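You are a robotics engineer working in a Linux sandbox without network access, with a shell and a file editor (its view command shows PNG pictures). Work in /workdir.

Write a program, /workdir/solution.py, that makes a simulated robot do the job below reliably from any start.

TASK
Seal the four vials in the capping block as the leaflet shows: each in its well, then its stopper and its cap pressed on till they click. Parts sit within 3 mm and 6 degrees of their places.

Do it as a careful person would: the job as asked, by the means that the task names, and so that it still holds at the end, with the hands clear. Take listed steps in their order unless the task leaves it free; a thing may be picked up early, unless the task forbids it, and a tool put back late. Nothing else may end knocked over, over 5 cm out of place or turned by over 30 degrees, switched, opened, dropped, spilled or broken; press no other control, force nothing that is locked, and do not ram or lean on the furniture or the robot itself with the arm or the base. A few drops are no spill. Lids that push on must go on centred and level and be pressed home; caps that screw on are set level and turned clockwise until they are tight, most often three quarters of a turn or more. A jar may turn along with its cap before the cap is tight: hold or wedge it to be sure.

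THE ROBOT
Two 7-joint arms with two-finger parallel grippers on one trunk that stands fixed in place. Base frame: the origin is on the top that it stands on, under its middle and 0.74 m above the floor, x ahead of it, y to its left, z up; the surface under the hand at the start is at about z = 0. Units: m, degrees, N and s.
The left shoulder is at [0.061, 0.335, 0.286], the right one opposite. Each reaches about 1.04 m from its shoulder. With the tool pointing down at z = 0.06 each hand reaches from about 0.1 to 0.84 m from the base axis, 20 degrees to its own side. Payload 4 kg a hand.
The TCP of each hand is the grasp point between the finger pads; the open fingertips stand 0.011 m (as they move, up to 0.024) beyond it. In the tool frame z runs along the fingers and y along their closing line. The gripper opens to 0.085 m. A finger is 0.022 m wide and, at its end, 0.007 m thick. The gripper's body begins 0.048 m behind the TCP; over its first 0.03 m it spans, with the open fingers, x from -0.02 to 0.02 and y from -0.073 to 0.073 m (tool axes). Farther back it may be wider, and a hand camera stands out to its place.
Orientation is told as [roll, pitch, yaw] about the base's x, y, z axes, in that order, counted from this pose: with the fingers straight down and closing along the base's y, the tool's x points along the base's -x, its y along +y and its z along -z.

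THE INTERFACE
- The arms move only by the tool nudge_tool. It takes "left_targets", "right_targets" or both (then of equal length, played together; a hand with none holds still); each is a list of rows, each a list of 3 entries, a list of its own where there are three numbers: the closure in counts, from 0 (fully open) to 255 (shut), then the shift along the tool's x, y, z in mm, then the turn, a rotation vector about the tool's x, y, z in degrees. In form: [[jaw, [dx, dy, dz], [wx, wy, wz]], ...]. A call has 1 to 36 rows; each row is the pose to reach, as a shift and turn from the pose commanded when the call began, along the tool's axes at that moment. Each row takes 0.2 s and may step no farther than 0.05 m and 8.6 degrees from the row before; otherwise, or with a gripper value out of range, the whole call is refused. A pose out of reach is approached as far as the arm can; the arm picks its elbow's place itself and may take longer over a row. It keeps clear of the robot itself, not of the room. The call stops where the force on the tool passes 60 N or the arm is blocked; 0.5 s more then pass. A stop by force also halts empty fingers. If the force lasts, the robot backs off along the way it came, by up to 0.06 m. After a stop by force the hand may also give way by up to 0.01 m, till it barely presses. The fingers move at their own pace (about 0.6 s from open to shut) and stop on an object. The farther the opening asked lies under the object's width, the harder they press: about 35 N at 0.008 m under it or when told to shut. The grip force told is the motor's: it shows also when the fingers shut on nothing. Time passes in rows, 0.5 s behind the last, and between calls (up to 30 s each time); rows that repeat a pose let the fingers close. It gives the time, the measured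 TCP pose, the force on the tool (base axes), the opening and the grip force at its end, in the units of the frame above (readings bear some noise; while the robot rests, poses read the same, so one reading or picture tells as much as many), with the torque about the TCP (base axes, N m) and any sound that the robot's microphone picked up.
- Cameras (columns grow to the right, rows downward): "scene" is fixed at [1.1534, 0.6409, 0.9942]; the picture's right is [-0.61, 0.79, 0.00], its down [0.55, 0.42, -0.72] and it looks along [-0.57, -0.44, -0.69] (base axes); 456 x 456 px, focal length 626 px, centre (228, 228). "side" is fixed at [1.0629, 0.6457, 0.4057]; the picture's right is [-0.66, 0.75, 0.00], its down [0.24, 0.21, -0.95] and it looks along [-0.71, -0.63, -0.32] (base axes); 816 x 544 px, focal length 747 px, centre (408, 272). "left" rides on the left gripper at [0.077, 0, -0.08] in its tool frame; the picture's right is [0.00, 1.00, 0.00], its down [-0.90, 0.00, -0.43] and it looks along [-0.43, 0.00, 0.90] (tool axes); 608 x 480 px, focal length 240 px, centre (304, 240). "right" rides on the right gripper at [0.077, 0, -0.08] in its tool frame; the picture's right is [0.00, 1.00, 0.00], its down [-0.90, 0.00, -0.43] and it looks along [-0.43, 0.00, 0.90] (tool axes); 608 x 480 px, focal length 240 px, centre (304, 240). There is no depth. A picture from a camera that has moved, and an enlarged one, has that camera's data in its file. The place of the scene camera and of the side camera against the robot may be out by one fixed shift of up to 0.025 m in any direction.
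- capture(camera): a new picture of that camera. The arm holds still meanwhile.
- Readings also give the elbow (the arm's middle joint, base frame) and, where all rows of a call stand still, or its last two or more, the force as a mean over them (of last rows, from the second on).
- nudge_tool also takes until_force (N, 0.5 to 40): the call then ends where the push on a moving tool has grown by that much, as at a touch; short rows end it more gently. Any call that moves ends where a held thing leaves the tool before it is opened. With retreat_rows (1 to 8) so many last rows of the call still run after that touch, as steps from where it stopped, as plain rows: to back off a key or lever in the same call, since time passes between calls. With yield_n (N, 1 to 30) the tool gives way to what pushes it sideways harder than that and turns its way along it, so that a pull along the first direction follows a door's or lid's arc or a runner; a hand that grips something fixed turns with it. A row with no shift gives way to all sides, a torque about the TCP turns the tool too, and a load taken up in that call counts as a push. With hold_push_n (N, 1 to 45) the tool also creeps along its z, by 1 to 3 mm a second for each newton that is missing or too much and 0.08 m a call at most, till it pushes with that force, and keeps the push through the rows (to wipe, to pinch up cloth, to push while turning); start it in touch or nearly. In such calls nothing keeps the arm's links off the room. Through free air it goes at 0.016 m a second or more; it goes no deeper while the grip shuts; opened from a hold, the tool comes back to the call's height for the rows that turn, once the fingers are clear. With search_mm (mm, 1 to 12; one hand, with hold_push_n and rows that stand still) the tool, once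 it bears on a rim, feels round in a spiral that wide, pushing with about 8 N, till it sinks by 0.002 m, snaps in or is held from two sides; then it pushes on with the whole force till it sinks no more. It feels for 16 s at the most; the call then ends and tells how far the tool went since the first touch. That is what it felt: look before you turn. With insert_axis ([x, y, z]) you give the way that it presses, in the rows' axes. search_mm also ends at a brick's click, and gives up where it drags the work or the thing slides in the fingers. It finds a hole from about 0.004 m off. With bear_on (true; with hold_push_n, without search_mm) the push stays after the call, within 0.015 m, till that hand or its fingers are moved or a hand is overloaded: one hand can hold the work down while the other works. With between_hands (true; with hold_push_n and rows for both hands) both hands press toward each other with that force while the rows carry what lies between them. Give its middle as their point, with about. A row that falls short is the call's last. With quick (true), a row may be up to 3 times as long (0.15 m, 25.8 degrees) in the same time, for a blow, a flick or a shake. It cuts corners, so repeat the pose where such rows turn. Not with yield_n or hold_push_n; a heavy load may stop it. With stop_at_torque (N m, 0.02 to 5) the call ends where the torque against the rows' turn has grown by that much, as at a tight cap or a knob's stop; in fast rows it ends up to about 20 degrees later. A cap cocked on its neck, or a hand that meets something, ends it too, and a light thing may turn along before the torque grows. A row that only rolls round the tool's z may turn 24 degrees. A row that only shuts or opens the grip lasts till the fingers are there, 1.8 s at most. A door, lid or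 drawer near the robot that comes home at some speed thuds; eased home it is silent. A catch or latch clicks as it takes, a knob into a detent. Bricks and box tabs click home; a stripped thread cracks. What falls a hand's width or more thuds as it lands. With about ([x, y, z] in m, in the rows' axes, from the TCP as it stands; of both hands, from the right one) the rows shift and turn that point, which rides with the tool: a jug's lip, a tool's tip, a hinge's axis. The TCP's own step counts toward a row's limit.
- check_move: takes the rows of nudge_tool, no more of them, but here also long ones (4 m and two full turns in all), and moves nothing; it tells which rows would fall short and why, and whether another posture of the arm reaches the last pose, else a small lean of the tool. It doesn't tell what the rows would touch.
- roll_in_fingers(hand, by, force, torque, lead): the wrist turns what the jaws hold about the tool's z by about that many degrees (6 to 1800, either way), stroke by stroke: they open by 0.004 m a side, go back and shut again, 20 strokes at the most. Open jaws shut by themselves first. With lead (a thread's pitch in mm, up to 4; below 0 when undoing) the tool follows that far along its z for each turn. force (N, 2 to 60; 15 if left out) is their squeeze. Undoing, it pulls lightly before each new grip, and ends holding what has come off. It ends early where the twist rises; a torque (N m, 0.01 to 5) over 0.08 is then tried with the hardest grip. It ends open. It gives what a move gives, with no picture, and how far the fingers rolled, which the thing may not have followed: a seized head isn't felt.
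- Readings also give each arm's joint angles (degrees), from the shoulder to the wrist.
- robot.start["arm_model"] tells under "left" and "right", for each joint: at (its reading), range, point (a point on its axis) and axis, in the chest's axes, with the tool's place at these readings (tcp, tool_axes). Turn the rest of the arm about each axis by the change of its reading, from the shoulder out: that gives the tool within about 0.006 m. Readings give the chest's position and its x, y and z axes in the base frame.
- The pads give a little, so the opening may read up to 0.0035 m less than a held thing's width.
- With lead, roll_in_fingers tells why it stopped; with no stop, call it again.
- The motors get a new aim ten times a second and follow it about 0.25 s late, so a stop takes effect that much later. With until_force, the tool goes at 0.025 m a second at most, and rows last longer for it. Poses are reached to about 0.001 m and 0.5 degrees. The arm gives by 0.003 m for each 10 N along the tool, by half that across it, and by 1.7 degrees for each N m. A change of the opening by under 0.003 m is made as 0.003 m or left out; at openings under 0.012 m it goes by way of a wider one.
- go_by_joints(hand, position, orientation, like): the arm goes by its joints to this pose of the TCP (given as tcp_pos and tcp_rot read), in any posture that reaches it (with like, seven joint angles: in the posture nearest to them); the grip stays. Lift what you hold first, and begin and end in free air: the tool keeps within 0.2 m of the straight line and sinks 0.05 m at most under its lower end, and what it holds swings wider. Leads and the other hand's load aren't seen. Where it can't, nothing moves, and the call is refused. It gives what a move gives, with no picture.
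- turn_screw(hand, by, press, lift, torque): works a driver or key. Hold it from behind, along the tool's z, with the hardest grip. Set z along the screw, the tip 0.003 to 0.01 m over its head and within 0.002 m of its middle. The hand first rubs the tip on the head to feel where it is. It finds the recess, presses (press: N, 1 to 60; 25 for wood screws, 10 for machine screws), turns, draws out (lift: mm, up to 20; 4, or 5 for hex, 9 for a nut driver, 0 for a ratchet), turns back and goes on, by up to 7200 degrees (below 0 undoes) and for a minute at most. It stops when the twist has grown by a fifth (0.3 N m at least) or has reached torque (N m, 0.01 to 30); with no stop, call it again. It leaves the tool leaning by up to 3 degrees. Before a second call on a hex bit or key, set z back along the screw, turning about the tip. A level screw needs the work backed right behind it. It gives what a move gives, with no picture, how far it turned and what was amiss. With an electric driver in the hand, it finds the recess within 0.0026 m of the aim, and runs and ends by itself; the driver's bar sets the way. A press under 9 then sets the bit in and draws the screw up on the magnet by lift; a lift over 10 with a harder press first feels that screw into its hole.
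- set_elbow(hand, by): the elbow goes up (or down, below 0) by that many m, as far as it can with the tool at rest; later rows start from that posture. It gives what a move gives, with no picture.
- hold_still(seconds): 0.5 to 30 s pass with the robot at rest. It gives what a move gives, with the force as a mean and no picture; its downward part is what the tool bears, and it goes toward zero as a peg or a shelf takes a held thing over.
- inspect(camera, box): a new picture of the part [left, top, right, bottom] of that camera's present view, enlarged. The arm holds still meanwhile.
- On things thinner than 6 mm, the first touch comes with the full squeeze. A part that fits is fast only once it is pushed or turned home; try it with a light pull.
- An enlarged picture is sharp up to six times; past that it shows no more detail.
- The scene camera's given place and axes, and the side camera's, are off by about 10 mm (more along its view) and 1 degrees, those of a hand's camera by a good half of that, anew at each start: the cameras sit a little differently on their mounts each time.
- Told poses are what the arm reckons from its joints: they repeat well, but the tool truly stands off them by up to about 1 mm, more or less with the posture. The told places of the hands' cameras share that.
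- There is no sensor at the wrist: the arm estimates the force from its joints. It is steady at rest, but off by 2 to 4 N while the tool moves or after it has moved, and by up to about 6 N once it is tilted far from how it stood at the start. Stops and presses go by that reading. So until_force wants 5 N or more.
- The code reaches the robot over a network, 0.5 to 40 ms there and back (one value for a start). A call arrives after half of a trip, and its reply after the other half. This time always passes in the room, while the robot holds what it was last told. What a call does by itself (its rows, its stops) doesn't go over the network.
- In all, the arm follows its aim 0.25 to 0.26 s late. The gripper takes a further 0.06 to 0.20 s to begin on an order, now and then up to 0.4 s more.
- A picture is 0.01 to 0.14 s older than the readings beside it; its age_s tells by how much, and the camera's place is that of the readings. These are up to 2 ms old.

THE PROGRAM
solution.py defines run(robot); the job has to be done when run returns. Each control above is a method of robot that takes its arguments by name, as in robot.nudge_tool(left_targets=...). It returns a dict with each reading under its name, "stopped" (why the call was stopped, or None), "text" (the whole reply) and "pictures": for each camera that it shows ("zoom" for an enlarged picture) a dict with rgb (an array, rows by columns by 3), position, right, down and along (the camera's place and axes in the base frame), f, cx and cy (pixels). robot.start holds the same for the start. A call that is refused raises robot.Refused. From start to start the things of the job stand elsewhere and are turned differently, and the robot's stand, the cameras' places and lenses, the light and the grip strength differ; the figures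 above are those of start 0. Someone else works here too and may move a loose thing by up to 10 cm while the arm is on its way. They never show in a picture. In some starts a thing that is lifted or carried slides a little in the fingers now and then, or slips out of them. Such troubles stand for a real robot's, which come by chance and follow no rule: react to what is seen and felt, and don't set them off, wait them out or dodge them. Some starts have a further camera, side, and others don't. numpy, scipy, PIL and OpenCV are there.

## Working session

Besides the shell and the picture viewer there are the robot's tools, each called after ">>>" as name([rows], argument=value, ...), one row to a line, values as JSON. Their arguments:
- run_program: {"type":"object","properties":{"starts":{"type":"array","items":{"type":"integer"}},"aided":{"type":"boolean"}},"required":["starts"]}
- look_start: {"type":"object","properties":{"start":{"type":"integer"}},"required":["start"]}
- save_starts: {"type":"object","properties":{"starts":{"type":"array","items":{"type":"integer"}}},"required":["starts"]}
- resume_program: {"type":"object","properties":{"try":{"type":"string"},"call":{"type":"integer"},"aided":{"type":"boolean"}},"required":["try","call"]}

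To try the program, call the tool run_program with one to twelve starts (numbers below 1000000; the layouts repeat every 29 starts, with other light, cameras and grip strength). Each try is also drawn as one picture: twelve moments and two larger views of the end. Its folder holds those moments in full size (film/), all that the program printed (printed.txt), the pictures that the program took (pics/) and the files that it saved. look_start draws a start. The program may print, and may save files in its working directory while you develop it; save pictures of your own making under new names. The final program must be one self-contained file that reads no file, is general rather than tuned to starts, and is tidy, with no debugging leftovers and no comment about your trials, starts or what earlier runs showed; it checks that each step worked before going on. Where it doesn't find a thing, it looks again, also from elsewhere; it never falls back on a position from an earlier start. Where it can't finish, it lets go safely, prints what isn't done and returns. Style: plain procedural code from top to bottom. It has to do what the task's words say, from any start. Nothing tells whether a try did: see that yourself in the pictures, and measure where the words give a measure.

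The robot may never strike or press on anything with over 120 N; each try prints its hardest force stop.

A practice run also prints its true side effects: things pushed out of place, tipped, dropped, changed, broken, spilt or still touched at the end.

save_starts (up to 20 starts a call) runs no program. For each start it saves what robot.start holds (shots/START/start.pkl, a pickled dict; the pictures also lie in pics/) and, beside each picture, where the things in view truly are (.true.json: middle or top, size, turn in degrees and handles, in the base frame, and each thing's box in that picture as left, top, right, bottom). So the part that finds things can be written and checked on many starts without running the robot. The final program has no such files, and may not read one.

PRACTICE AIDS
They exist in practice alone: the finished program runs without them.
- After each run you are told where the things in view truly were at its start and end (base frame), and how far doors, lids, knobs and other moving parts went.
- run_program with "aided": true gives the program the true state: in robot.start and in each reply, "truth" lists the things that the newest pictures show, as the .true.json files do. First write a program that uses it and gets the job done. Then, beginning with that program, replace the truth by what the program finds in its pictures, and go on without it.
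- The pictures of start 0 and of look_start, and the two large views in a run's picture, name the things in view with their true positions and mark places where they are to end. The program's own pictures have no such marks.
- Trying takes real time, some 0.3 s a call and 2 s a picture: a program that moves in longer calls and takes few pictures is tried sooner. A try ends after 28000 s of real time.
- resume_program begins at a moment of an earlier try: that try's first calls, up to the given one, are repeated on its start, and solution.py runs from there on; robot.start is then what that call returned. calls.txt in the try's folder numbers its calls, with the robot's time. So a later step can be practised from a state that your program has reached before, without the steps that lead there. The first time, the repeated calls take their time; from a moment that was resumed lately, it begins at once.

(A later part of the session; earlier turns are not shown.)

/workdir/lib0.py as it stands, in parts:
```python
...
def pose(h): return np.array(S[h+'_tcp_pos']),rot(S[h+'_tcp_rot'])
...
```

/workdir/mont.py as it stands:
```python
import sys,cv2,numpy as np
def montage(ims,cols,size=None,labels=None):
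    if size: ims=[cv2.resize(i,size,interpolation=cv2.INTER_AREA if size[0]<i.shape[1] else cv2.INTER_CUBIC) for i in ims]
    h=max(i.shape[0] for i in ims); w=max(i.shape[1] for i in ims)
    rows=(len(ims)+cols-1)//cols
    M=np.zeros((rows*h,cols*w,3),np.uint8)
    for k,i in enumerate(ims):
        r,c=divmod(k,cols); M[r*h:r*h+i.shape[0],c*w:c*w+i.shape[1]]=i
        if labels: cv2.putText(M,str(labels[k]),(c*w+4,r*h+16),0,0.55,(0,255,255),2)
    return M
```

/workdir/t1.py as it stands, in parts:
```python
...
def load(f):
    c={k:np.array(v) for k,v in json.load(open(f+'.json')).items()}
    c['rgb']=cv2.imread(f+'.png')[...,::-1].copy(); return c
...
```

```bash
mkdir -p /workdir/src && cd /workdir && cat > src/a_head.py <<'E'
"""Seal four vials in the capping block: first the vials, then the stoppers, then the caps."""
import itertools

import cv2
import numpy as np
from scipy import ndimage
from scipy.optimize import least_squares
from scipy.spatial import ConvexHull
from scipy.spatial.transform import Rotation

# ---------------------------------------------------------------- the job (metres, degrees, newtons)

PARTS = {
    'clear vial': dict(role='vial', ring='blue', radius=0.0245, height=0.088, hold=0.060),
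    'amber vial': dict(role='vial', ring='red', radius=0.0210, height=0.070, hold=0.052),
    'orange stopper': dict(role='stopper', ring='blue', radius=0.0155, height=0.012, hold=0.0060),
    'black stopper': dict(role='stopper', ring='red', radius=0.0135, height=0.012, hold=0.0060),
    'blue cap': dict(role='cap', ring='blue', radius=0.0180, height=0.014, hold=0.0035),
    'red cap': dict(role='cap', ring='red', radius=0.0160, height=0.014, hold=0.0035),
}
ROLES = ('vial', 'stopper', 'cap')
WELLS = ((-0.102, 'blue'), (-0.034, 'red'), (0.034, 'red'), (0.102, 'blue'))
RINGS = {'blue': (0.0272, 0.0312), 'red': (0.0237, 0.0277)}
MOUTH_Z = {'blue': 0.094, 'red': 0.076}
BLOCK_HALF = np.array([0.14, 0.038])
BLOCK_TOP, WELL_FLOOR = 0.026, 0.006

# ---------------------------------------------------------------- the robot

HANDS = ('left', 'right')
SIDE = {'left': -1, 'right': 1}
BASE = {'left': np.array([0.06, 0.33]), 'right': np.array([0.06, -0.33])}
SHOULDER_Z, UPPER_ARM, FOREARM, WRIST_TO_TCP = 0.2858, 0.4208, 0.3143, 0.3095
JOINT_LOW = np.array([-165, -6, 14, -80, -100, -166])
JOINT_HIGH = np.array([165, 110, 142, 80, 110, 166])
TOOL_DOWN = np.diag([-1.0, 1.0, -1.0])
UP = np.array([0.0, 0.0, 1.0])
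HIGH_Z = 0.35
TILTS = (0, 12, 24, 36)
LOOK_OFFSET = np.array([0.010, 0.0, 0.080])

state = {}

E
cat > src/b_plan.py <<'E'

# ---------------------------------------------------------------- kinematics
# A pose is [x, y, z, yaw, tilt]. The tilt is about the closing line, so the pads stay upright.

def turn_z(degrees):
    a = np.radians(np.asarray(degrees, float))
    c, s, o = np.cos(a), np.sin(a), np.zeros_like(a)
    return np.stack([c, -s, o, s, c, o, o, o, o + 1], -1).reshape(a.shape + (3, 3))


def turn_y(degrees):
    a = np.radians(np.asarray(degrees, float))
    c, s, o = np.cos(a), np.sin(a), np.zeros_like(a)
    return np.stack([c, o, s, o, o + 1, o, -s, o, c], -1).reshape(a.shape + (3, 3))


def axes_of(pose):
    return turn_z(pose[..., 3]) @ turn_y(pose[..., 4]) @ TOOL_DOWN


def wrap(degrees):
    return (degrees + 180) % 360 - 180


def raised(pose, by):
    return pose + np.array([0, 0, by, 0, 0])


def posture(hand, pose):
    """Joints (all but the upper arm's twist), elbow and wrist of the arm with its elbow straight up."""
    axes = axes_of(pose)
    shoulder = np.r_[BASE[hand], SHOULDER_Z]
    wrist = pose[..., :3] - WRIST_TO_TCP * axes[..., 2]
    d = wrist - shoulder
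    swing = np.degrees(np.arctan2(d[..., 1], d[..., 0]))
    out, span = np.hypot(d[..., 0], d[..., 1]), np.linalg.norm(d, axis=-1)
    bend = np.degrees(np.arccos(np.clip(
        (span ** 2 - UPPER_ARM ** 2 - FOREARM ** 2) / (2 * UPPER_ARM * FOREARM), -1, 1)))
    lean = np.degrees(np.arctan2(out, d[..., 2]) - np.arccos(np.clip(
        (span ** 2 + UPPER_ARM ** 2 - FOREARM ** 2) / (2 * UPPER_ARM * span), -1, 1)))
    m = turn_y(-lean - bend) @ turn_z(-swing) @ axes @ turn_z(180)
    sign = np.where(m[..., 0, 2] < 0, -1, 1)
    twist = np.degrees(np.arctan2(sign * m[..., 1, 2], sign * m[..., 0, 2]))
    pitch = sign * np.degrees(np.arccos(np.clip(m[..., 2, 2], -1, 1)))
    roll = np.degrees(np.arctan2(sign * m[..., 2, 1], -sign * m[..., 2, 0]))
    elbow = shoulder + UPPER_ARM * (turn_z(swing) @ turn_y(lean))[..., 2]
    return np.stack([swing, lean, bend, twist, pitch, roll], -1), elbow, wrist


def to_polar(hand, pose):
    """[swing, wrist's distance from the base, TCP's height, yaw counted from the arm, tilt]"""
    d = posture(hand, pose)[2][:2] - BASE[hand]
    swing = np.degrees(np.arctan2(d[1], d[0]))
    return np.array([swing, np.hypot(*d), pose[2], wrap(pose[3] - swing - 180), pose[4]])


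def from_polar(hand, polar):
    swing, out, z, yaw, tilt = np.moveaxis(np.asarray(polar, float), -1, 0)
    yaw = yaw + swing + 180
    back = WRIST_TO_TCP * np.sin(np.radians(tilt))
    x = BASE[hand][0] + out * np.cos(np.radians(swing)) - back * np.cos(np.radians(yaw))
    y = BASE[hand][1] + out * np.sin(np.radians(swing)) - back * np.sin(np.radians(yaw))
    return np.stack([x, y, z, yaw, tilt], -1)


def parking(hand):
    return from_polar(hand, [10 * SIDE[hand], 0.30, HIGH_Z, 0, 0])


def other(hand):
    return 'left' if hand == 'right' else 'right'


def fingertip(opening):
    """How far the fingertips stand beyond the TCP."""
    return np.sqrt(0.057 ** 2 - (opening / 2 - 0.0059) ** 2) - 0.0327


# ---------------------------------------------------------------- clearance

def hand_balls(opening):
    """The gripper, its camera and the wrist as balls [x, y, z, radius] in the tool's frame."""
    half, tip = 500 * opening, 1000 * fingertip(opening)
    finger = [(6, half + 4, tip - 5, 5), (-6, half + 4, tip - 5, 5), (4, half + 7, tip - 18, 8),
              (-4, half + 7, tip - 18, 8), (0, half + 8, tip - 34, 12), (0, half + 14, tip - 52, 17),
              (0, half / 2 + 33, -48, 17), (0, 52, -68, 17), (0, 25, -72, 22)]
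    body = [(0, 0, z, 40) for z in (-90, -125, -160, -200, -240)] + [(0, 0, -280, 48), (0, 0, -310, 54)]
    camera = [(83, 0, -98, 18), (58, 0, -105, 16), (-38, 0, -92, 18), (-38, 0, -112, 18),
              (60, -25, -155, 22), (60, 0, -155, 22), (60, 25, -155, 22)]
    return np.array(finger + [(x, -y, z, r) for x, y, z, r in finger] + body + camera) / 1000


def arm_balls(hand, poses, opening):
    """Centres and radii of balls that cover the hand, and of those that cover the arm's two long links."""
    balls = hand_balls(opening)
    gripper = poses[:, None, :3] + np.einsum('nij,kj->nki', axes_of(poses), balls[:, :3])
    _, elbow, wrist = posture(hand, poses)
    shoulder = np.r_[BASE[hand], SHOULDER_Z]
    links = [shoulder + t * (elbow - shoulder) for t in np.linspace(0, 1, 6)]
    links += [elbow + t * (wrist - elbow) for t in (0.2, 0.4, 0.6, 0.8)]
    return gripper, balls[:, 3], np.stack(links, 1), np.array([0.06] + [0.052] * 4 + [0.065] + [0.05] * 4)


def gap_to_post(points, centre, radius, top):
    aside = np.hypot(points[..., 0] - centre[0], points[..., 1] - centre[1]) - radius
    above = points[..., 2] - top
    return np.hypot(np.maximum(aside, 0), np.maximum(above, 0)) + np.minimum(np.maximum(aside, above), 0)


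def gap_to_box(points, centre, half):
    d = np.abs(points - centre) - half
    return np.linalg.norm(np.maximum(d, 0), axis=-1) + np.minimum(d.max(-1), 0)


def gap_to_rod(points, a, b, radius):
    t = np.clip((points - a) @ (b - a) / ((b - a) @ (b - a)), 0, 1)
    return np.linalg.norm(points - a - t[..., None] * (b - a), axis=-1) - radius


def gap_to_mast(points):
    return np.minimum.reduce([gap_to_post(points, (0, 0), 0.05, 0.05),
                              gap_to_box(points, np.array([-0.023, 0, 0.078]), np.array([0.091, 0.03, 0.025])),
                              gap_to_rod(points, 0.1 * UP, np.array([-0.12, 0, 0.8]), 0.022)])


def gap_to_arm(points, hand, pose):
    _, elbow, wrist = posture(hand, pose)
    shoulder, axes = np.r_[BASE[hand], SHOULDER_Z], axes_of(pose)
    return np.minimum.reduce([
        gap_to_post(points, BASE[hand], 0.046, 0.2), gap_to_rod(points, shoulder - 0.06 * UP, shoulder, 0.055),
        gap_to_rod(points, shoulder, elbow, 0.056), gap_to_rod(points, elbow, wrist, 0.06),
        gap_to_rod(points, wrist, pose[:3] - 0.04 * axes[:, 2], 0.068),
        gap_to_rod(points, pose[:3] + axes @ [0.06, 0, -0.16], pose[:3] + axes @ [0.07, 0, -0.1], 0.05)])


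def gap_to_block(points):
    x, y, yaw = state['block']
    return gap_to_box((points - [x, y, 0]) @ turn_z(yaw), np.zeros(3), np.r_[BLOCK_HALF, BLOCK_TOP])


def well_place(index):
    x, y, yaw = state['block']
    return np.array([x, y]) + WELLS[index][0] * turn_z(yaw)[:2, 0]


def posts(skip=None):
    """What stands on the bench and in the wells, as (centre, radius, top), but for what stands at skip."""
    found = [(p['at'], PARTS[p['kind']]['radius'], PARTS[p['kind']]['height']) for p in state['parts']]
    for index, (_, ring) in enumerate(WELLS):
        if state['done'][index]:
            found.append((well_place(index), RINGS[ring][0] - 0.0027, MOUTH_Z[ring] - 0.014))
            found.append((well_place(index), 0.018, MOUTH_Z[ring] + 0.008))
    return [p for p in found if skip is None or np.hypot(*(p[0] - skip)) > 0.012]


def outside_work_area(points):
    """How far points lie outside the outline of everything that belongs to the job."""
    edges = state['area']
    return (points[..., :2] @ edges[:, :2].T + edges[:, 2]).max(-1)


def survey_poses(hand, poses, opening, skip=None, load=None, idle=None):
    """For each pose: spare joint range, room to the robot, room to things, reach into unknown ground."""
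    joints = posture(hand, poses)[0]
    spare = np.minimum(joints - JOINT_LOW, JOINT_HIGH - joints).min(-1)
    points, radii, links, link_radii = arm_balls(hand, poses, opening)
    if load is not None:
        part = PARTS[load['kind']]
        foot = poses[:, :3] + axes_of(poses) @ load['foot']
        heights = np.linspace(0.005, part['height'] - 0.005, 4)
        points = np.concatenate([points, foot[:, None] + heights[:, None] * UP], 1)
        radii = np.r_[radii, [part['radius']] * 4]
    idle = state['pose'][other(hand)] if idle is None else idle
    everything, all_radii = np.concatenate([points, links], 1), np.r_[radii, link_radii]
    body = np.minimum(gap_to_mast(everything), gap_to_arm(everything, other(hand), idle)) - all_radii
    own = gap_to_post(points, BASE[hand], 0.05, 0.33) - radii
    body = np.minimum(body.min(1), own.min(1))
    things, unknown = np.full(len(poses), 1.0), np.zeros(len(poses))
    if state['block'] is not None:
        gaps = [gap_to_block(points)] + [gap_to_post(points, *p) for p in posts(skip)]
        things = (np.minimum.reduce(gaps) - radii).min(1)
        # Beyond the work area anything may stand, such as a leaflet that leans back from it.
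        beyond = 0.87 * (outside_work_area(points) - 0.04) - 0.5 * points[..., 2]
        unknown = np.maximum(np.minimum(beyond, 0.28 - points[..., 2]) + radii, 0).max(1)
    return spare, body, things, unknown


def risk(spare, body, things, unknown, least=0.003):
    """A cost for poses that grows as their margins shrink, and is infinite where one is used up."""
    cost = (np.maximum(1 - spare / 8, 0) + 4 * np.maximum(1 - body / 0.04, 0) ** 2
            + 5 * np.maximum(1 - things / (least + 0.013), 0) ** 2 + 30 * unknown)
    return np.where((spare < 0) | (body < 0.008) | (things < least), np.inf, cost)


# ---------------------------------------------------------------- routes

def line(a, b, count):
    return a + np.linspace(0, 1, count)[:, None] * (b - a)


def route_shape(hand, start, goal, height, near, far, timing):
    """Up, round the base at a distance between near and far, and down; timing says when the hand turns."""
    a, b = to_polar(hand, start), to_polar(hand, goal)
    s = np.linspace(0, 1, 25)
    middle = line(a, b, 25)
    share = min(abs(b[0] - a[0]), 175) / 180
    chord = a[1] * b[1] * np.sinc(share) / (a[1] * s * np.sinc(s * share) + b[1] * (1 - s) * np.sinc((1 - s) * share))
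    middle[:, 1], middle[:, 2] = np.clip(chord, near, far), height
    middle[:, 3:] = a[3:] + np.clip((s - timing[0]) / (timing[1] - timing[0]), 0, 1)[:, None] * (b - a)[3:]
    over_a, over_b = np.r_[a[:2], height, a[3:]], np.r_[b[:2], height, b[3:]]
    return from_polar(hand, np.concatenate([line(a, over_a, 5), line(over_a, middle[0], 5)[1:-1], middle,
                                            line(middle[-1], over_b, 5)[1:-1], line(over_b, b, 5)]))


def routes(hand, start, goal, opening, load=None, idle=None):
    """Clear routes between two poses, the best first, as (cost, poses)."""
    lowest = max(start[2], goal[2], 0.15)
    heights = sorted({round(max(lowest, z), 4) for z in (0, 0.19, 0.25, HIGH_Z + (0.03 if load else 0))})
    bounds = ((0.24, 1), (0.30, 1), (0.37, 1), (0.24, 0.26), (0.3, 0.36), (0.20, 0.21))
    timings = ((0, 1), (0.55, 1), (0, 0.45))
    ends = survey_poses(hand, np.array([start, goal]), opening, load=load, idle=idle)
    found = []
    for height, (near, far), timing in itertools.product(heights, bounds, timings):
        poses = route_shape(hand, start, goal, height, near, far, timing)
        steps = np.abs(np.diff(posture(hand, poses)[0], axis=0))
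        if steps.max() > 45:
            continue
        spare, body, things, unknown = survey_poses(hand, poses, opening, load=load, idle=idle)
        # A route is not blamed for the tightness of its own ends.
        danger = risk(spare - min(ends[0].min() - 1, 0), body - min(ends[1].min() - 0.012, 0),
                      things - min(ends[2].min() - 0.013, 0), np.maximum(unknown - ends[3].max(), 0) * 4, 0.01).max()
        if np.isfinite(danger):
            cost = danger + steps.max(1).sum() / 300 + (height - lowest) * (6 if load else 1)
            found.append((cost, poses))
            if danger < 0.25 and len(found) >= 3:
                break
    return sorted(found, key=lambda r: r[0])


# ---------------------------------------------------------------- grasps

def foot_in_hand(kind, tilt):
    """Where the middle of a part's foot lies in the tool's frame when it is held as planned."""
    part, t = PARTS[kind], np.radians(tilt)
    down = np.array([-np.sin(t), 0, np.cos(t)])
    if part['role'] == 'vial':
        return part['hold'] * down
    aside = 0.008 * np.sin(t)
    above = max(part['hold'], 0.0025 + (0.011 - aside) * np.sin(t))
    return np.array([-aside, 0, fingertip(2 * part['radius'])]) + above * down


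def pose_with(point, offset, yaw, tilt):
    """The pose that brings a point given in the tool's frame to a point in the room."""
    angles = np.stack(np.broadcast_arrays(0.0, 0.0, 0.0, yaw, tilt), -1)
    angles[..., :3] = point - axes_of(angles) @ offset
    return angles


def stations(kind, at, rest, top, yaw, tilt):
    """The poses for taking or setting down a part that rests at a height: look, above and down."""
    part = PARTS[kind]
    down = pose_with(np.r_[at, rest], foot_in_hand(kind, tilt), yaw, tilt)
    lift = max(top - rest, 0) + 0.012 if top < rest + part['height'] - 0.001 else top + 0.034 - down[..., 2].max()
    look = pose_with(np.r_[at, top], LOOK_OFFSET, yaw, tilt)
    look[..., 2] = np.maximum(look[..., 2], down[..., 2] + lift + 0.005)
    return look, raised(down, lift), down


def approaches(hand, kind, at, rest, top, tilt, opening):
    """The cost of each yaw for working at a place, as (cost, yaw), the best first."""
    yaws = np.arange(-180, 180, 7.5)
    look, above, down = stations(kind, at, rest, top, yaws, tilt)
    poses = np.concatenate([look, above, (above + down) / 2, down])
    cost = risk(*survey_poses(hand, poses, opening, skip=at, idle=parking(other(hand)))).reshape(4, -1).max(0)
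    joints = posture(hand, poses)[0].reshape(4, len(yaws), 6)
    cost += (np.abs(joints[..., 3]).max(0) / 70) ** 2 + np.ptp(joints, axis=0).max(-1) / 60
    cost[np.ptp(joints, axis=0).max(-1) > 70] = np.inf
    return [(cost[k], yaws[k]) for k in np.argsort(cost) if np.isfinite(cost[k])]


def seat_of(kind):
    """The height of a part's foot in its place, and of the rim that it has to enter."""
    part = PARTS[kind]
    if part['role'] == 'vial':
        return WELL_FLOOR, BLOCK_TOP
    mouth = MOUTH_Z[part['ring']]
    return (mouth - 0.007, mouth) if part['role'] == 'stopper' else (mouth - 0.006, mouth + 0.004)


def open_for(kind, margin):
    return 2 * (PARTS[kind]['radius'] + margin)


def transfers(kind, source, target, seat, hands=HANDS):
    """Ways to take a part from the bench and set it down at a target, the best first."""
    found = []
    for hand, tilt in itertools.product(hands, TILTS):
        takes = approaches(hand, kind, source, 0, PARTS[kind]['height'], tilt, open_for(kind, 0.008))
        puts = takes and approaches(hand, kind, target, *seat, tilt, open_for(kind, 0.005))
        if not puts:
            continue
        rolls = [posture(hand, stations(kind, at, 0, 0.03, np.array([y for _, y in ways]), tilt)[0])[0][:, 5]
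                 for at, ways in ((source, takes), (target, puts))]
        now = posture(hand, state['pose'][hand])[0][5]
        cost = (np.array(takes)[:, :1] + np.array(puts)[:, 0] + (tilt / 24) ** 2 + tilt / 30
                + (np.abs(rolls[0] - now)[:, None] + np.abs(rolls[0][:, None] - rolls[1])) / 400
                + 0.5 * (hand != state['active']))
        for _ in range(6):
            i, j = np.unravel_index(cost.argmin(), cost.shape)
            if np.isfinite(cost[i, j]):
                found.append(dict(cost=cost[i, j], hand=hand, tilt=tilt, take=takes[i][1], put=puts[j][1]))
                cost[np.ix_(np.abs(rolls[0] - rolls[0][i]) < 25, np.abs(rolls[1] - rolls[1][j]) < 25)] = np.inf
    return sorted(found, key=lambda t: t['cost'])

E
cat > lay.py <<'E'
import pickle,json,glob,os,numpy as np
NAME={'large clear vial':'clear vial','small amber vial':'amber vial','orange vial stopper':'orange stopper','black vial stopper':'black stopper','blue vial cap':'blue cap','red vial cap':'red cap'}
def layout(n):
    d='shots/%d'%n; th={}
    for f in glob.glob(d+'/pics/*.true.json'):
        for t in json.load(open(f))['things']: th[(t['name'],tuple(t['centre']))]=t
    parts=[dict(kind=NAME[k[0]],at=np.array(k[1][:2])) for k in sorted(th) if k[0] in NAME]
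    b=[t for k,t in th.items() if 'block' in k[0]][0]
    leaf=[t for k,t in th.items() if 'leaflet' in k[0]]
    return parts,np.array([b['centre'][0],b['centre'][1],b['yaw']]),leaf
LAY=[n for n in range(29) if n!=14]+[43]
E
cat > t7.py <<'E'
import time,sys
exec(open('src/a_head.py').read()+open('src/b_plan.py').read())
from lay import *
for n in LAY:
    parts,block,leaf=layout(n)
    state.update(parts=parts,block=block,done=[0]*4,pose={h:parking(h) for h in HANDS},active=None)
    cor=[block[:2]+turn_z(block[2])[:2,:2]@(BLOCK_HALF*[a,b]) for a in(-1,1) for b in(-1,1)]
    state['area']=ConvexHull([p['at'] for p in parts]+cor+[[0,0]]).equations
    out=[];t0=time.time()
    for li,role in enumerate(ROLES):
        for _ in range(4):
            c=[]
            for p in state['parts']:
                if PARTS[p['kind']]['role']!=role: continue
                for w,(o,ring) in enumerate(WELLS):
                    if ring==PARTS[p['kind']]['ring'] and state['done'][w]==li:
                        T=transfers(p['kind'],p['at'],well_place(w),seat_of(p['kind']))
                        c.append((T[0]['cost'] if T else 99,w,p,T))
            if not c: continue
            cost,w,p,T=min(c,key=lambda x:x[0])
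            state['parts']=[q for q in state['parts'] if q is not p]
            s='NONE'
            for t in T[:12]:
                k=p['kind']; a=stations(k,p['at'],0,PARTS[k]['height'],t['take'],t['tilt']); b=stations(k,well_place(w),*seat_of(k),t['put'],t['tilt'])
                r1=routes(t['hand'],parking(t['hand']),a[0],0.06)
                r2=routes(t['hand'],a[1],b[0],0.05,load=dict(kind=k,foot=foot_in_hand(k,t['tilt'])))
                if r1 and r2: s='%s%d c%.1f r%.1f/%.1f z%.2f'%(t['hand'][0],t['tilt'],t['cost'],r1[0][0],r2[0][0],r2[0][1][:,2].max()); break
                s='NOROUTE'
            if s[0]=='N' or t['cost']>3 or r2[0][0]>2: out.append('%s(%.2f,%.2f)->%d %s'%(p['kind'],*p['at'],w,s))
            state['done'][w]+=1
    print(n,'%.0fs'%(time.time()-t0),'; '.join(out))
E
python t7.py
```

```text
0 14s black stopper(0.07,0.07)->2 r24 c3.7 r3.0/2.1 z0.25; orange stopper(0.01,-0.08)->3 NOROUTE
1 14s clear vial(0.73,0.02)->3 NOROUTE
2 13s clear vial(0.20,0.35)->3 NOROUTE; clear vial(0.05,0.43)->0 NONE
3 12s clear vial(0.73,-0.04)->0 NOROUTE; red cap(0.06,0.21)->2 r24 c3.7 r0.8/1.1 z0.15
4 7s amber vial(0.30,-0.24)->1 r12 c4.3 r1.1/2.1 z0.15; clear vial(-0.02,-0.23)->3 NONE; amber vial(0.19,-0.39)->2 NONE; black stopper(0.15,-0.26)->2 NONE; orange stopper(0.15,-0.52)->3 NONE; blue cap(0.12,-0.64)->3 r24 c4.2 r1.1/0.8 z0.17
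5 16s clear vial(0.25,0.25)->0 l12 c3.0 r1.4/1.1 z0.15; amber vial(0.16,0.38)->1 NONE; blue cap(0.18,-0.39)->0 NOROUTE
6 15s black stopper(0.11,0.16)->2 r24 c3.3 r0.9/2.1 z0.19; red cap(0.07,0.07)->2 NOROUTE; blue cap(0.22,0.21)->3 NOROUTE
7 15s amber vial(0.04,0.24)->2 NONE; red cap(0.07,-0.21)->1 l12 c3.4 r1.1/2.6 z0.16
8 8s clear vial(0.12,0.24)->3 NONE; blue cap(0.04,-0.21)->3 l12 c3.1 r1.4/2.4 z0.17
9 10s clear vial(0.16,0.29)->0 r24 c4.2 r0.8/1.3 z0.15; amber vial(0.15,0.43)->1 NONE; blue cap(0.15,-0.25)->0 l24 c3.2 r0.8/0.6 z0.17; red cap(0.07,0.05)->2 r24 c4.3 r1.7/2.6 z0.15
10 17s clear vial(0.23,0.23)->3 r12 c1.9 r1.1/3.0 z0.19; red cap(0.18,-0.29)->1 NOROUTE; blue cap(0.11,-0.24)->0 l24 c4.3 r2.5/2.5 z0.17
11 20s black stopper(0.24,-0.39)->2 NOROUTE; orange stopper(0.18,-0.41)->0 NOROUTE
12 16s clear vial(0.21,-0.02)->3 r0 c1.5 r0.7/3.1 z0.15; clear vial(0.19,0.39)->0 NOROUTE; red cap(-0.10,0.11)->1 r24 c3.9 r1.0/0.7 z0.15
13 15s amber vial(0.22,0.29)->1 NOROUTE; blue cap(0.24,-0.37)->3 NOROUTE
15 11s amber vial(0.14,-0.10)->2 r12 c3.8 r1.0/1.9 z0.15; clear vial(0.34,-0.25)->0 NOROUTE; orange stopper(0.37,-0.51)->0 r24 c4.0 r1.0/0.7 z0.16; blue cap(0.33,-0.62)->0 r24 c3.9 r1.2/0.7 z0.17
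16 15s 
17 12s clear vial(0.77,0.02)->3 r24 c3.1 r0.8/1.4 z0.15; blue cap(0.10,0.02)->3 r24 c3.8 r1.0/2.6 z0.17
18 11s clear vial(0.23,0.28)->0 r24 c4.1 r0.8/1.3 z0.15; amber vial(0.26,0.36)->2 l12 c3.6 r1.4/1.3 z0.15; red cap(0.07,0.06)->2 r24 c4.4 r2.1/1.9 z0.15
19 19s clear vial(0.19,0.42)->0 NOROUTE; amber vial(0.23,0.33)->1 NOROUTE; orange stopper(0.08,0.02)->3 NOROUTE; red cap(0.05,-0.23)->2 l24 c4.7 r0.8/1.9 z0.15
20 8s amber vial(0.34,-0.34)->2 r12 c3.2 r1.1/1.1 z0.15; amber vial(0.09,-0.24)->1 NONE; orange stopper(0.16,-0.34)->0 NONE; red cap(0.14,-0.42)->1 NOROUTE
21 19s amber vial(0.23,0.33)->2 r24 c4.4 r2.1/2.0 z0.15; blue cap(0.17,-0.28)->3 NOROUTE
22 14s clear vial(0.07,0.22)->0 r24 c5.1 r0.8/2.7 z0.19; blue cap(0.19,-0.37)->3 NOROUTE
23 13s amber vial(0.07,0.23)->2 r24 c9.9 r0.8/3.5 z0.19; blue cap(0.12,-0.23)->0 l24 c3.5 r0.8/1.7 z0.17; red cap(0.10,-0.03)->1 l12 c4.0 r1.0/2.0 z0.16
24 12s 
25 7s amber vial(0.36,-0.33)->2 r12 c3.7 r1.1/1.6 z0.15; black stopper(-0.03,-0.32)->1 NONE; orange stopper(0.08,-0.42)->0 NONE; blue cap(0.11,-0.69)->0 r24 c4.1 r1.1/1.0 z0.17; red cap(0.29,-0.65)->1 r24 c4.1 r1.4/0.7 z0.19
26 13s 
27 13s clear vial(0.74,0.05)->3 r24 c3.1 r0.8/1.4 z0.15
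28 15s amber vial(0.26,0.42)->1 l12 c6.1 r1.2/2.3 z0.15; clear vial(0.10,0.42)->3 NONE; orange stopper(0.26,0.34)->3 NOROUTE; red cap(0.18,-0.31)->1 l24 c3.7 r2.1/0.7 z0.15; blue cap(0.32,-0.29)->3 r12 c3.3 r1.1/0.8 z0.17
43 11s clear vial(0.23,0.39)->0 NOROUTE; black stopper(-0.05,0.41)->1 NONE
```

```bash
cd /workdir && cat > t8.py <<'E'
import time,sys
exec(open('src/a_head.py').read()+open('src/b_plan.py').read())
from lay import *
np.set_printoptions(precision=3,suppress=True,linewidth=170)
def setup(n):
    parts,block,leaf=layout(n)
    state.update(parts=parts,block=block,done=[0]*4,pose={h:parking(h) for h in HANDS},active=None)
    cor=[block[:2]+turn_z(block[2])[:2,:2]@(BLOCK_HALF*[a,b]) for a in(-1,1) for b in(-1,1)]
    state['area']=ConvexHull([p['at'] for p in parts]+cor+[[0,0]]).equations
def near(xy): return min(state['parts'],key=lambda p:np.hypot(*(p['at']-xy)))
if __name__=='__main__':
  for n,xy,h in [(5,(0.16,0.38),'left'),(2,(0.05,0.43),'left'),(7,(0.04,0.24),'left'),(20,(0.16,-0.34),'right'),(25,(-0.03,-0.32),'right')]:
    setup(n); p=near(xy); k=p['kind']; print(n,p)
    az=np.degrees(np.arctan2(*(p['at']-BASE[h])[::-1]))
    for tilt in(24,36,45):
      for dy in (10,20,30,45):
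        S=np.array(stations(k,p['at'],0,PARTS[k]['height'],az+dy,tilt))
        sv=survey_poses(h,S,open_for(k,0.008),skip=p['at'])
        print(' ',tilt,dy,posture(h,S)[0][[0,2]].round(0).tolist(),'spare',sv[0].round(0),'body',sv[1],'th',sv[2],'unk',sv[3])
E
python t8.py
```

```text
5 {'kind': 'amber vial', 'at': array([0.163, 0.375])}
  24 10 [[30.0, 16.0, 133.0, -2.0, 55.0, 177.0], [29.0, 31.0, 145.0, -4.0, 28.0, 179.0]] spare [-11. -12. -13.] body [0.05  0.009 0.009] th [0.098 0.077 0.062] unk [0. 0. 0.]
  24 20 [[36.0, 16.0, 133.0, -4.0, 55.0, 175.0], [34.0, 31.0, 146.0, -8.0, 28.0, 179.0]] spare [ -9. -10. -13.] body [0.05  0.012 0.012] th [0.104 0.08  0.067] unk [0. 0. 0.]
  24 30 [[42.0, 15.0, 134.0, -6.0, 54.0, 173.0], [39.0, 30.0, 146.0, -13.0, 27.0, 178.0]] spare [ -7.  -7. -12.] body [0.049 0.015 0.015] th [0.111 0.083 0.074] unk [0. 0. 0.]
  24 45 [[51.0, 14.0, 136.0, -9.0, 53.0, 169.0], [47.0, 30.0, 148.0, -20.0, 25.0, 179.0]] spare [ -3.  -5. -13.] body [0.049 0.023 0.023] th [0.122 0.087 0.084] unk [0. 0. 0.]
  36 10 [[30.0, 28.0, 123.0, -2.0, 64.0, 178.0], [30.0, 38.0, 136.0, -3.0, 42.0, 179.0]] spare [-12. -13. -13.] body [0.089 0.035 0.035] th [0.098 0.076 0.063] unk [0. 0. 0.]
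  36 20 [[37.0, 28.0, 124.0, -4.0, 64.0, 177.0], [36.0, 38.0, 136.0, -7.0, 41.0, 179.0]] spare [-11. -11. -13.] body [0.088 0.035 0.035] th [0.106 0.08  0.07 ] unk [0. 0. 0.]
  36 30 [[44.0, 28.0, 125.0, -6.0, 63.0, 175.0], [42.0, 38.0, 137.0, -10.0, 40.0, 179.0]] spare [ -9. -10. -13.] body [0.086 0.032 0.032] th [0.115 0.083 0.077] unk [0.003 0.    0.009]
  36 45 [[55.0, 27.0, 127.0, -9.0, 61.0, 173.0], [52.0, 38.0, 139.0, -16.0, 38.0, 179.0]] spare [ -7.  -9. -13.] body [0.075 0.026 0.026] th [0.128 0.086 0.085] unk [0.014 0.    0.023]
  45 10 [[31.0, 37.0, 117.0, -2.0, 71.0, 179.0], [30.0, 45.0, 129.0, -3.0, 51.0, 180.0]] spare [-13. -13. -14.] body [0.105 0.042 0.042] th [0.098 0.075 0.064] unk [0.011 0.    0.014]
  45 20 [[38.0, 37.0, 117.0, -4.0, 71.0, 177.0], [37.0, 45.0, 130.0, -6.0, 50.0, 179.0]] spare [-11. -12. -13.] body [0.1   0.036 0.036] th [0.108 0.08  0.072] unk [0.023 0.01  0.036]
  45 30 [[45.0, 37.0, 118.0, -6.0, 70.0, 176.0], [44.0, 45.0, 131.0, -9.0, 49.0, 179.0]] spare [-10. -11. -13.] body [0.093 0.031 0.031] th [0.118 0.084 0.079] unk [0.034 0.016 0.054]
  45 45 [[56.0, 36.0, 121.0, -9.0, 68.0, 175.0], [54.0, 45.0, 133.0, -14.0, 47.0, 179.0]] spare [ -9. -10. -13.] body [0.082 0.025 0.025] th [0.133 0.085 0.085] unk [0.049 0.026 0.063]
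2 {'kind': 'clear vial', 'at': array([0.049, 0.432])}
  24 10 [[102.0, 12.0, 133.0, -2.0, 59.0, 177.0], [102.0, 28.0, 147.0, -4.0, 29.0, 179.0]] spare [-11. -12. -13.] body [ 0.04  -0.001 -0.001] th [0.154 0.111 0.108] unk [0. 0. 0.]
  24 20 [[109.0, 12.0, 133.0, -4.0, 59.0, 175.0], [107.0, 28.0, 147.0, -8.0, 29.0, 179.0]] spare [ -9.  -9. -13.] body [0.04  0.002 0.002] th [0.162 0.115 0.112] unk [0. 0. 0.]
  24 30 [[115.0, 11.0, 134.0, -5.0, 58.0, 172.0], [113.0, 28.0, 148.0, -12.0, 28.0, 178.0]] spare [ -6.  -7. -12.] body [0.04  0.006 0.006] th [0.169 0.12  0.118] unk [0. 0. 0.]
  24 45 [[124.0, 10.0, 136.0, -8.0, 57.0, 169.0], [121.0, 28.0, 150.0, -18.0, 26.0, 178.0]] spare [ -3.  -4. -12.] body [0.039 0.013 0.013] th [0.179 0.129 0.127] unk [0. 0. 0.]
  36 10 [[103.0, 25.0, 124.0, -2.0, 67.0, 178.0], [103.0, 37.0, 137.0, -3.0, 42.0, 179.0]] spare [-12. -13. -13.] body [0.08  0.025 0.025] th [0.161 0.11  0.107] unk [0.    0.    0.012]
  36 20 [[110.0, 25.0, 125.0, -4.0, 66.0, 177.0], [109.0, 37.0, 138.0, -6.0, 41.0, 179.0]] spare [-11. -11. -13.] body [0.078 0.026 0.026] th [0.17  0.114 0.111] unk [0. 0. 0.]
  36 30 [[117.0, 24.0, 126.0, -6.0, 66.0, 175.0], [115.0, 37.0, 139.0, -10.0, 40.0, 179.0]] spare [ -9. -10. -13.] body [0.076 0.023 0.023] th [0.177 0.119 0.116] unk [0. 0. 0.]
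  36 45 [[128.0, 23.0, 128.0, -9.0, 64.0, 173.0], [125.0, 36.0, 141.0, -15.0, 39.0, 179.0]] spare [ -7.  -8. -13.] body [0.066 0.015 0.015] th [0.187 0.128 0.125] unk [0. 0. 0.]
  45 10 [[103.0, 34.0, 118.0, -2.0, 73.0, 179.0], [103.0, 43.0, 131.0, -3.0, 51.0, 180.0]] spare [-13. -13. -14.] body [0.098 0.035 0.035] th [0.166 0.11  0.106] unk [0.033 0.008 0.055]
  45 20 [[111.0, 34.0, 118.0, -4.0, 73.0, 177.0], [110.0, 43.0, 131.0, -6.0, 50.0, 179.0]] spare [-11. -12. -13.] body [0.092 0.028 0.028] th [0.175 0.114 0.11 ] unk [0.019 0.001 0.044]
  45 30 [[118.0, 34.0, 120.0, -6.0, 72.0, 176.0], [117.0, 43.0, 132.0, -9.0, 49.0, 179.0]] spare [-10. -11. -13.] body [0.085 0.022 0.022] th [0.183 0.119 0.115] unk [0.006 0.    0.024]
  45 45 [[130.0, 33.0, 122.0, -9.0, 70.0, 175.0], [127.0, 43.0, 135.0, -13.0, 47.0, 179.0]] spare [ -9. -10. -13.] body [0.073 0.014 0.014] th [0.193 0.128 0.124] unk [0.016 0.    0.041]
7 {'kind': 'amber vial', 'at': array([0.038, 0.236])}
  24 10 [[-97.0, 14.0, 135.0, -2.0, 54.0, 178.0], [-98.0, 30.0, 148.0, -4.0, 26.0, 180.0]] spare [-12. -12. -14.] body [ 0.031 -0.007 -0.007] th [0.126 0.125 0.096] unk [0. 0. 0.]
  24 20 [[-90.0, 14.0, 136.0, -4.0, 54.0, 175.0], [-92.0, 30.0, 148.0, -8.0, 25.0, 180.0]] spare [ -9. -10. -14.] body [ 0.034 -0.004 -0.004] th [0.125 0.13  0.1  ] unk [0. 0. 0.]
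  24 30 [[-84.0, 14.0, 137.0, -5.0, 54.0, 173.0], [-86.0, 30.0, 149.0, -13.0, 24.0, 180.0]] spare [ -7.  -8. -14.] body [ 0.034 -0.    -0.   ] th [0.125 0.134 0.105] unk [0. 0. 0.]
  24 45 [[-74.0, 13.0, 138.0, -8.0, 53.0, 170.0], [-78.0, 30.0, 151.0, -20.0, 23.0, -179.0]] spare [ -4.  -6. -13.] body [0.033 0.008 0.008] th [0.129 0.141 0.101] unk [0. 0. 0.]
  36 10 [[-96.0, 27.0, 126.0, -2.0, 63.0, 179.0], [-97.0, 38.0, 139.0, -3.0, 39.0, 180.0]] spare [-13. -13. -14.] body [-0.004  0.013  0.006] th [0.116 0.123 0.089] unk [0. 0. 0.]
  36 20 [[-89.0, 27.0, 127.0, -4.0, 62.0, 177.0], [-90.0, 38.0, 139.0, -7.0, 39.0, 179.0]] spare [-11. -12. -13.] body [0.037 0.02  0.02 ] th [0.113 0.126 0.092] unk [0. 0. 0.]
  36 30 [[-82.0, 27.0, 128.0, -6.0, 62.0, 176.0], [-83.0, 38.0, 140.0, -10.0, 38.0, 179.0]] spare [-10. -11. -13.] body [0.07  0.017 0.017] th [0.112 0.13  0.093] unk [0. 0. 0.]
  36 45 [[-71.0, 26.0, 130.0, -9.0, 60.0, 174.0], [-73.0, 38.0, 142.0, -15.0, 36.0, -180.0]] spare [ -8. -10. -14.] body [0.061 0.01  0.01 ] th [0.115 0.126 0.082] unk [0. 0. 0.]
  45 10 [[-96.0, 36.0, 120.0, -2.0, 69.0, 179.0], [-96.0, 45.0, 132.0, -3.0, 48.0, 180.0]] spare [-13. -13. -14.] body [-0.005 -0.011 -0.019] th [0.108 0.119 0.083] unk [0. 0. 0.]
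  45 20 [[-88.0, 36.0, 120.0, -4.0, 69.0, 178.0], [-89.0, 45.0, 133.0, -6.0, 48.0, 180.0]] spare [-12. -12. -14.] body [0.032 0.021 0.018] th [0.104 0.121 0.084] unk [0. 0. 0.]
  45 30 [[-81.0, 36.0, 121.0, -6.0, 68.0, 177.0], [-82.0, 45.0, 133.0, -9.0, 47.0, 180.0]] spare [-11. -12. -14.] body [0.062 0.016 0.016] th [0.102 0.121 0.082] unk [0. 0. 0.]
  45 45 [[-69.0, 35.0, 123.0, -8.0, 66.0, 176.0], [-72.0, 45.0, 135.0, -13.0, 45.0, -180.0]] spare [-10. -11. -14.] body [0.068 0.009 0.009] th [0.104 0.111 0.067] unk [0. 0. 0.]
20 {'kind': 'orange stopper', 'at': array([ 0.158, -0.337])}
  24 10 [[2.0, 25.0, 139.0, -2.0, 40.0, 178.0], [2.0, 36.0, 147.0, -5.0, 21.0, -179.0]] spare [-12. -14. -13.] body [0.036 0.001 0.001] th [0.032 0.025 0.018] unk [0. 0. 0.]
  24 20 [[9.0, 25.0, 139.0, -5.0, 39.0, 177.0], [7.0, 36.0, 148.0, -10.0, 20.0, -178.0]] spare [-11. -14. -12.] body [0.036 0.003 0.003] th [0.032 0.021 0.013] unk [0. 0. 0.]
  24 30 [[15.0, 25.0, 140.0, -7.0, 39.0, 176.0], [13.0, 36.0, 148.0, -16.0, 19.0, -177.0]] spare [-10. -14. -11.] body [0.035 0.006 0.006] th [0.032 0.017 0.01 ] unk [0. 0. 0.]
  24 45 [[25.0, 24.0, 142.0, -11.0, 37.0, 174.0], [22.0, 37.0, 150.0, -26.0, 18.0, -173.0]] spare [ -8. -13.  -8.] body [0.034 0.012 0.012] th [0.032 0.013 0.006] unk [0. 0. 0.]
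  36 10 [[3.0, 36.0, 128.0, -2.0, 51.0, 179.0], [3.0, 43.0, 137.0, -3.0, 36.0, 180.0]] spare [-13. -14. -14.] body [0.075 0.031 0.031] th [0.023 0.023 0.011] unk [0. 0. 0.]
  36 20 [[10.0, 36.0, 129.0, -4.0, 51.0, 178.0], [9.0, 43.0, 137.0, -7.0, 36.0, -180.0]] spare [-12. -13. -14.] body [0.074 0.031 0.031] th [0.023 0.018 0.008] unk [0. 0. 0.]
  36 30 [[17.0, 36.0, 130.0, -7.0, 50.0, 177.0], [16.0, 43.0, 138.0, -10.0, 35.0, -180.0]] spare [-11. -13. -14.] body [0.072 0.028 0.028] th [0.023 0.015 0.005] unk [0. 0. 0.]
  36 45 [[28.0, 36.0, 132.0, -10.0, 48.0, 176.0], [26.0, 43.0, 140.0, -16.0, 33.0, -178.0]] spare [-10. -14. -12.] body [0.063 0.022 0.022] th [0.023 0.011 0.002] unk [0. 0. 0.]
  45 10 [[3.0, 45.0, 120.0, -2.0, 60.0, 179.0], [3.0, 49.0, 129.0, -3.0, 47.0, 180.0]] spare [-13. -14. -14.] body [0.09  0.039 0.039] th [0.015 0.021 0.006] unk [0. 0. 0.]
  45 20 [[11.0, 45.0, 120.0, -4.0, 60.0, 178.0], [10.0, 49.0, 130.0, -6.0, 46.0, 180.0]] spare [-12. -13. -14.] body [0.085 0.034 0.034] th [0.015 0.017 0.003] unk [0. 0. 0.]
  45 30 [[18.0, 45.0, 122.0, -6.0, 59.0, 178.0], [17.0, 49.0, 130.0, -9.0, 45.0, 180.0]] spare [-12. -13. -14.] body [0.08 0.03 0.03] th [0.015 0.014 0.001] unk [0. 0. 0.]
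  45 45 [[30.0, 44.0, 124.0, -9.0, 57.0, 177.0], [28.0, 49.0, 133.0, -13.0, 43.0, -179.0]] spare [-11. -14. -13.] body [0.069 0.023 0.023] th [ 0.015  0.01  -0.001] unk [0. 0. 0.]
25 {'kind': 'black stopper', 'at': array([-0.033, -0.323])}
  24 10 [[-178.0, 25.0, 140.0, -2.0, 39.0, 179.0], [-178.0, 36.0, 148.0, -5.0, 20.0, -179.0]] spare [-13. -14. -13.] body [ 0.031 -0.003 -0.003] th [0.15  0.113 0.111] unk [0.005 0.    0.002]
  24 20 [[-171.0, 25.0, 140.0, -5.0, 39.0, 177.0], [-173.0, 36.0, 149.0, -10.0, 19.0, -178.0]] spare [-11. -14. -12.] body [ 0.031 -0.001 -0.001] th [0.144 0.111 0.109] unk [0.007 0.    0.003]
  24 30 [[-165.0, 25.0, 141.0, -7.0, 38.0, 176.0], [-167.0, 36.0, 149.0, -16.0, 18.0, -176.0]] spare [-10. -14. -10.] body [0.03  0.001 0.001] th [0.138 0.109 0.106] unk [0.007 0.    0.003]
  24 45 [[-155.0, 24.0, 143.0, -11.0, 37.0, 174.0], [-158.0, 37.0, 151.0, -26.0, 17.0, -172.0]] spare [ -8. -12.  -9.] body [0.029 0.007 0.007] th [0.128 0.106 0.1  ] unk [0.002 0.    0.   ]
  36 10 [[-177.0, 36.0, 129.0, -2.0, 51.0, 179.0], [-178.0, 43.0, 137.0, -3.0, 35.0, -180.0]] spare [-13. -14. -14.] body [0.07  0.026 0.026] th [0.156 0.114 0.112] unk [0.043 0.035 0.044]
  36 20 [[-170.0, 36.0, 129.0, -4.0, 50.0, 178.0], [-171.0, 43.0, 138.0, -7.0, 35.0, -180.0]] spare [-12. -14. -14.] body [0.069 0.026 0.026] th [0.149 0.112 0.11 ] unk [0.045 0.037 0.046]
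  36 30 [[-163.0, 36.0, 130.0, -6.0, 50.0, 177.0], [-164.0, 43.0, 139.0, -10.0, 34.0, -179.0]] spare [-11. -14. -13.] body [0.067 0.024 0.024] th [0.142 0.11  0.108] unk [0.045 0.037 0.047]
  36 45 [[-152.0, 35.0, 132.0, -10.0, 48.0, 177.0], [-154.0, 43.0, 141.0, -16.0, 32.0, -178.0]] spare [-11. -14. -12.] body [0.059 0.018 0.018] th [0.13  0.107 0.102] unk [0.038 0.028 0.037]
  45 10 [[-177.0, 45.0, 121.0, -2.0, 59.0, 179.0], [-177.0, 49.0, 130.0, -3.0, 46.0, 180.0]] spare [-13. -14. -14.] body [0.084 0.034 0.034] th [0.16  0.116 0.113] unk [0.089 0.071 0.088]
  45 20 [[-169.0, 45.0, 121.0, -4.0, 59.0, 179.0], [-170.0, 49.0, 130.0, -6.0, 45.0, 180.0]] spare [-13. -14. -14.] body [0.08  0.029 0.029] th [0.152 0.113 0.11 ] unk [0.089 0.074 0.088]
  45 30 [[-162.0, 44.0, 122.0, -6.0, 58.0, 178.0], [-163.0, 49.0, 131.0, -9.0, 44.0, -180.0]] spare [-12. -13. -14.] body [0.075 0.025 0.025] th [0.144 0.111 0.108] unk [0.089 0.074 0.088]
  45 45 [[-150.0, 44.0, 125.0, -9.0, 56.0, 177.0], [-152.0, 49.0, 133.0, -13.0, 42.0, -179.0]] spare [-11. -14. -13.] body [0.065 0.019 0.019] th [0.131 0.108 0.103] unk [0.081 0.069 0.086]
```

```bash
cd /workdir && sed -i 's/TILTS = (0, 12, 24, 36)/TILTS = (0, 12, -12, 24, -24, 33, -33)/' src/a_head.py && sed -i 's/\[10 \* SIDE\[hand\], 0.30, HIGH_Z, 0, 0\]/[8 * SIDE[hand], 0.28, 0.49, 0, 0]/; s/(tilt \/ 24) \*\* 2 + tilt \/ 30/(tilt \/ 24) ** 2 + abs(tilt) \/ 30/' src/b_plan.py && python - <<'E'
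import re
s=open('/workdir/src/b_plan.py').read()
s=s.replace("""    aside = 0.008 * np.sin(t)
    above = max(part['hold'], 0.0025 + (0.011 - aside) * np.sin(t))""","""    aside = 0.008 * np.sin(t)
    above = max(part['hold'], 0.0025 + (0.011 - abs(aside)) * abs(np.sin(t)))""")
s=s.replace("""    lowest = max(start[2], goal[2], 0.15)
    heights = sorted({round(max(lowest, z), 4) for z in (0, 0.19, 0.25, HIGH_Z + (0.03 if load else 0))})""","""    lowest = min(max(start[2], goal[2], 0.15), HIGH_Z)
    heights = sorted({round(max(lowest, z), 4) for z in (0, 0.19, 0.25, HIGH_Z + (0.03 if load else 0))})""")
open('/workdir/src/b_plan.py','w').write(s)
E
python t7.py
```

```text
Still running in the background as job /tmp/bash_jobs.1000/66afc332d791 (pid 2062).
```

```bash
cd /workdir && python - <<'E'
import cv2
from mont import montage
ns=[0,2,4,12,13,20,25,31]
ims=[cv2.imread('shots/%d/pics/000_scene.png'%n) for n in ns]
cv2.imwrite('v/c.png',montage(ims,4,size=(400,400),labels=ns))
E
```

```text
(no output)
```

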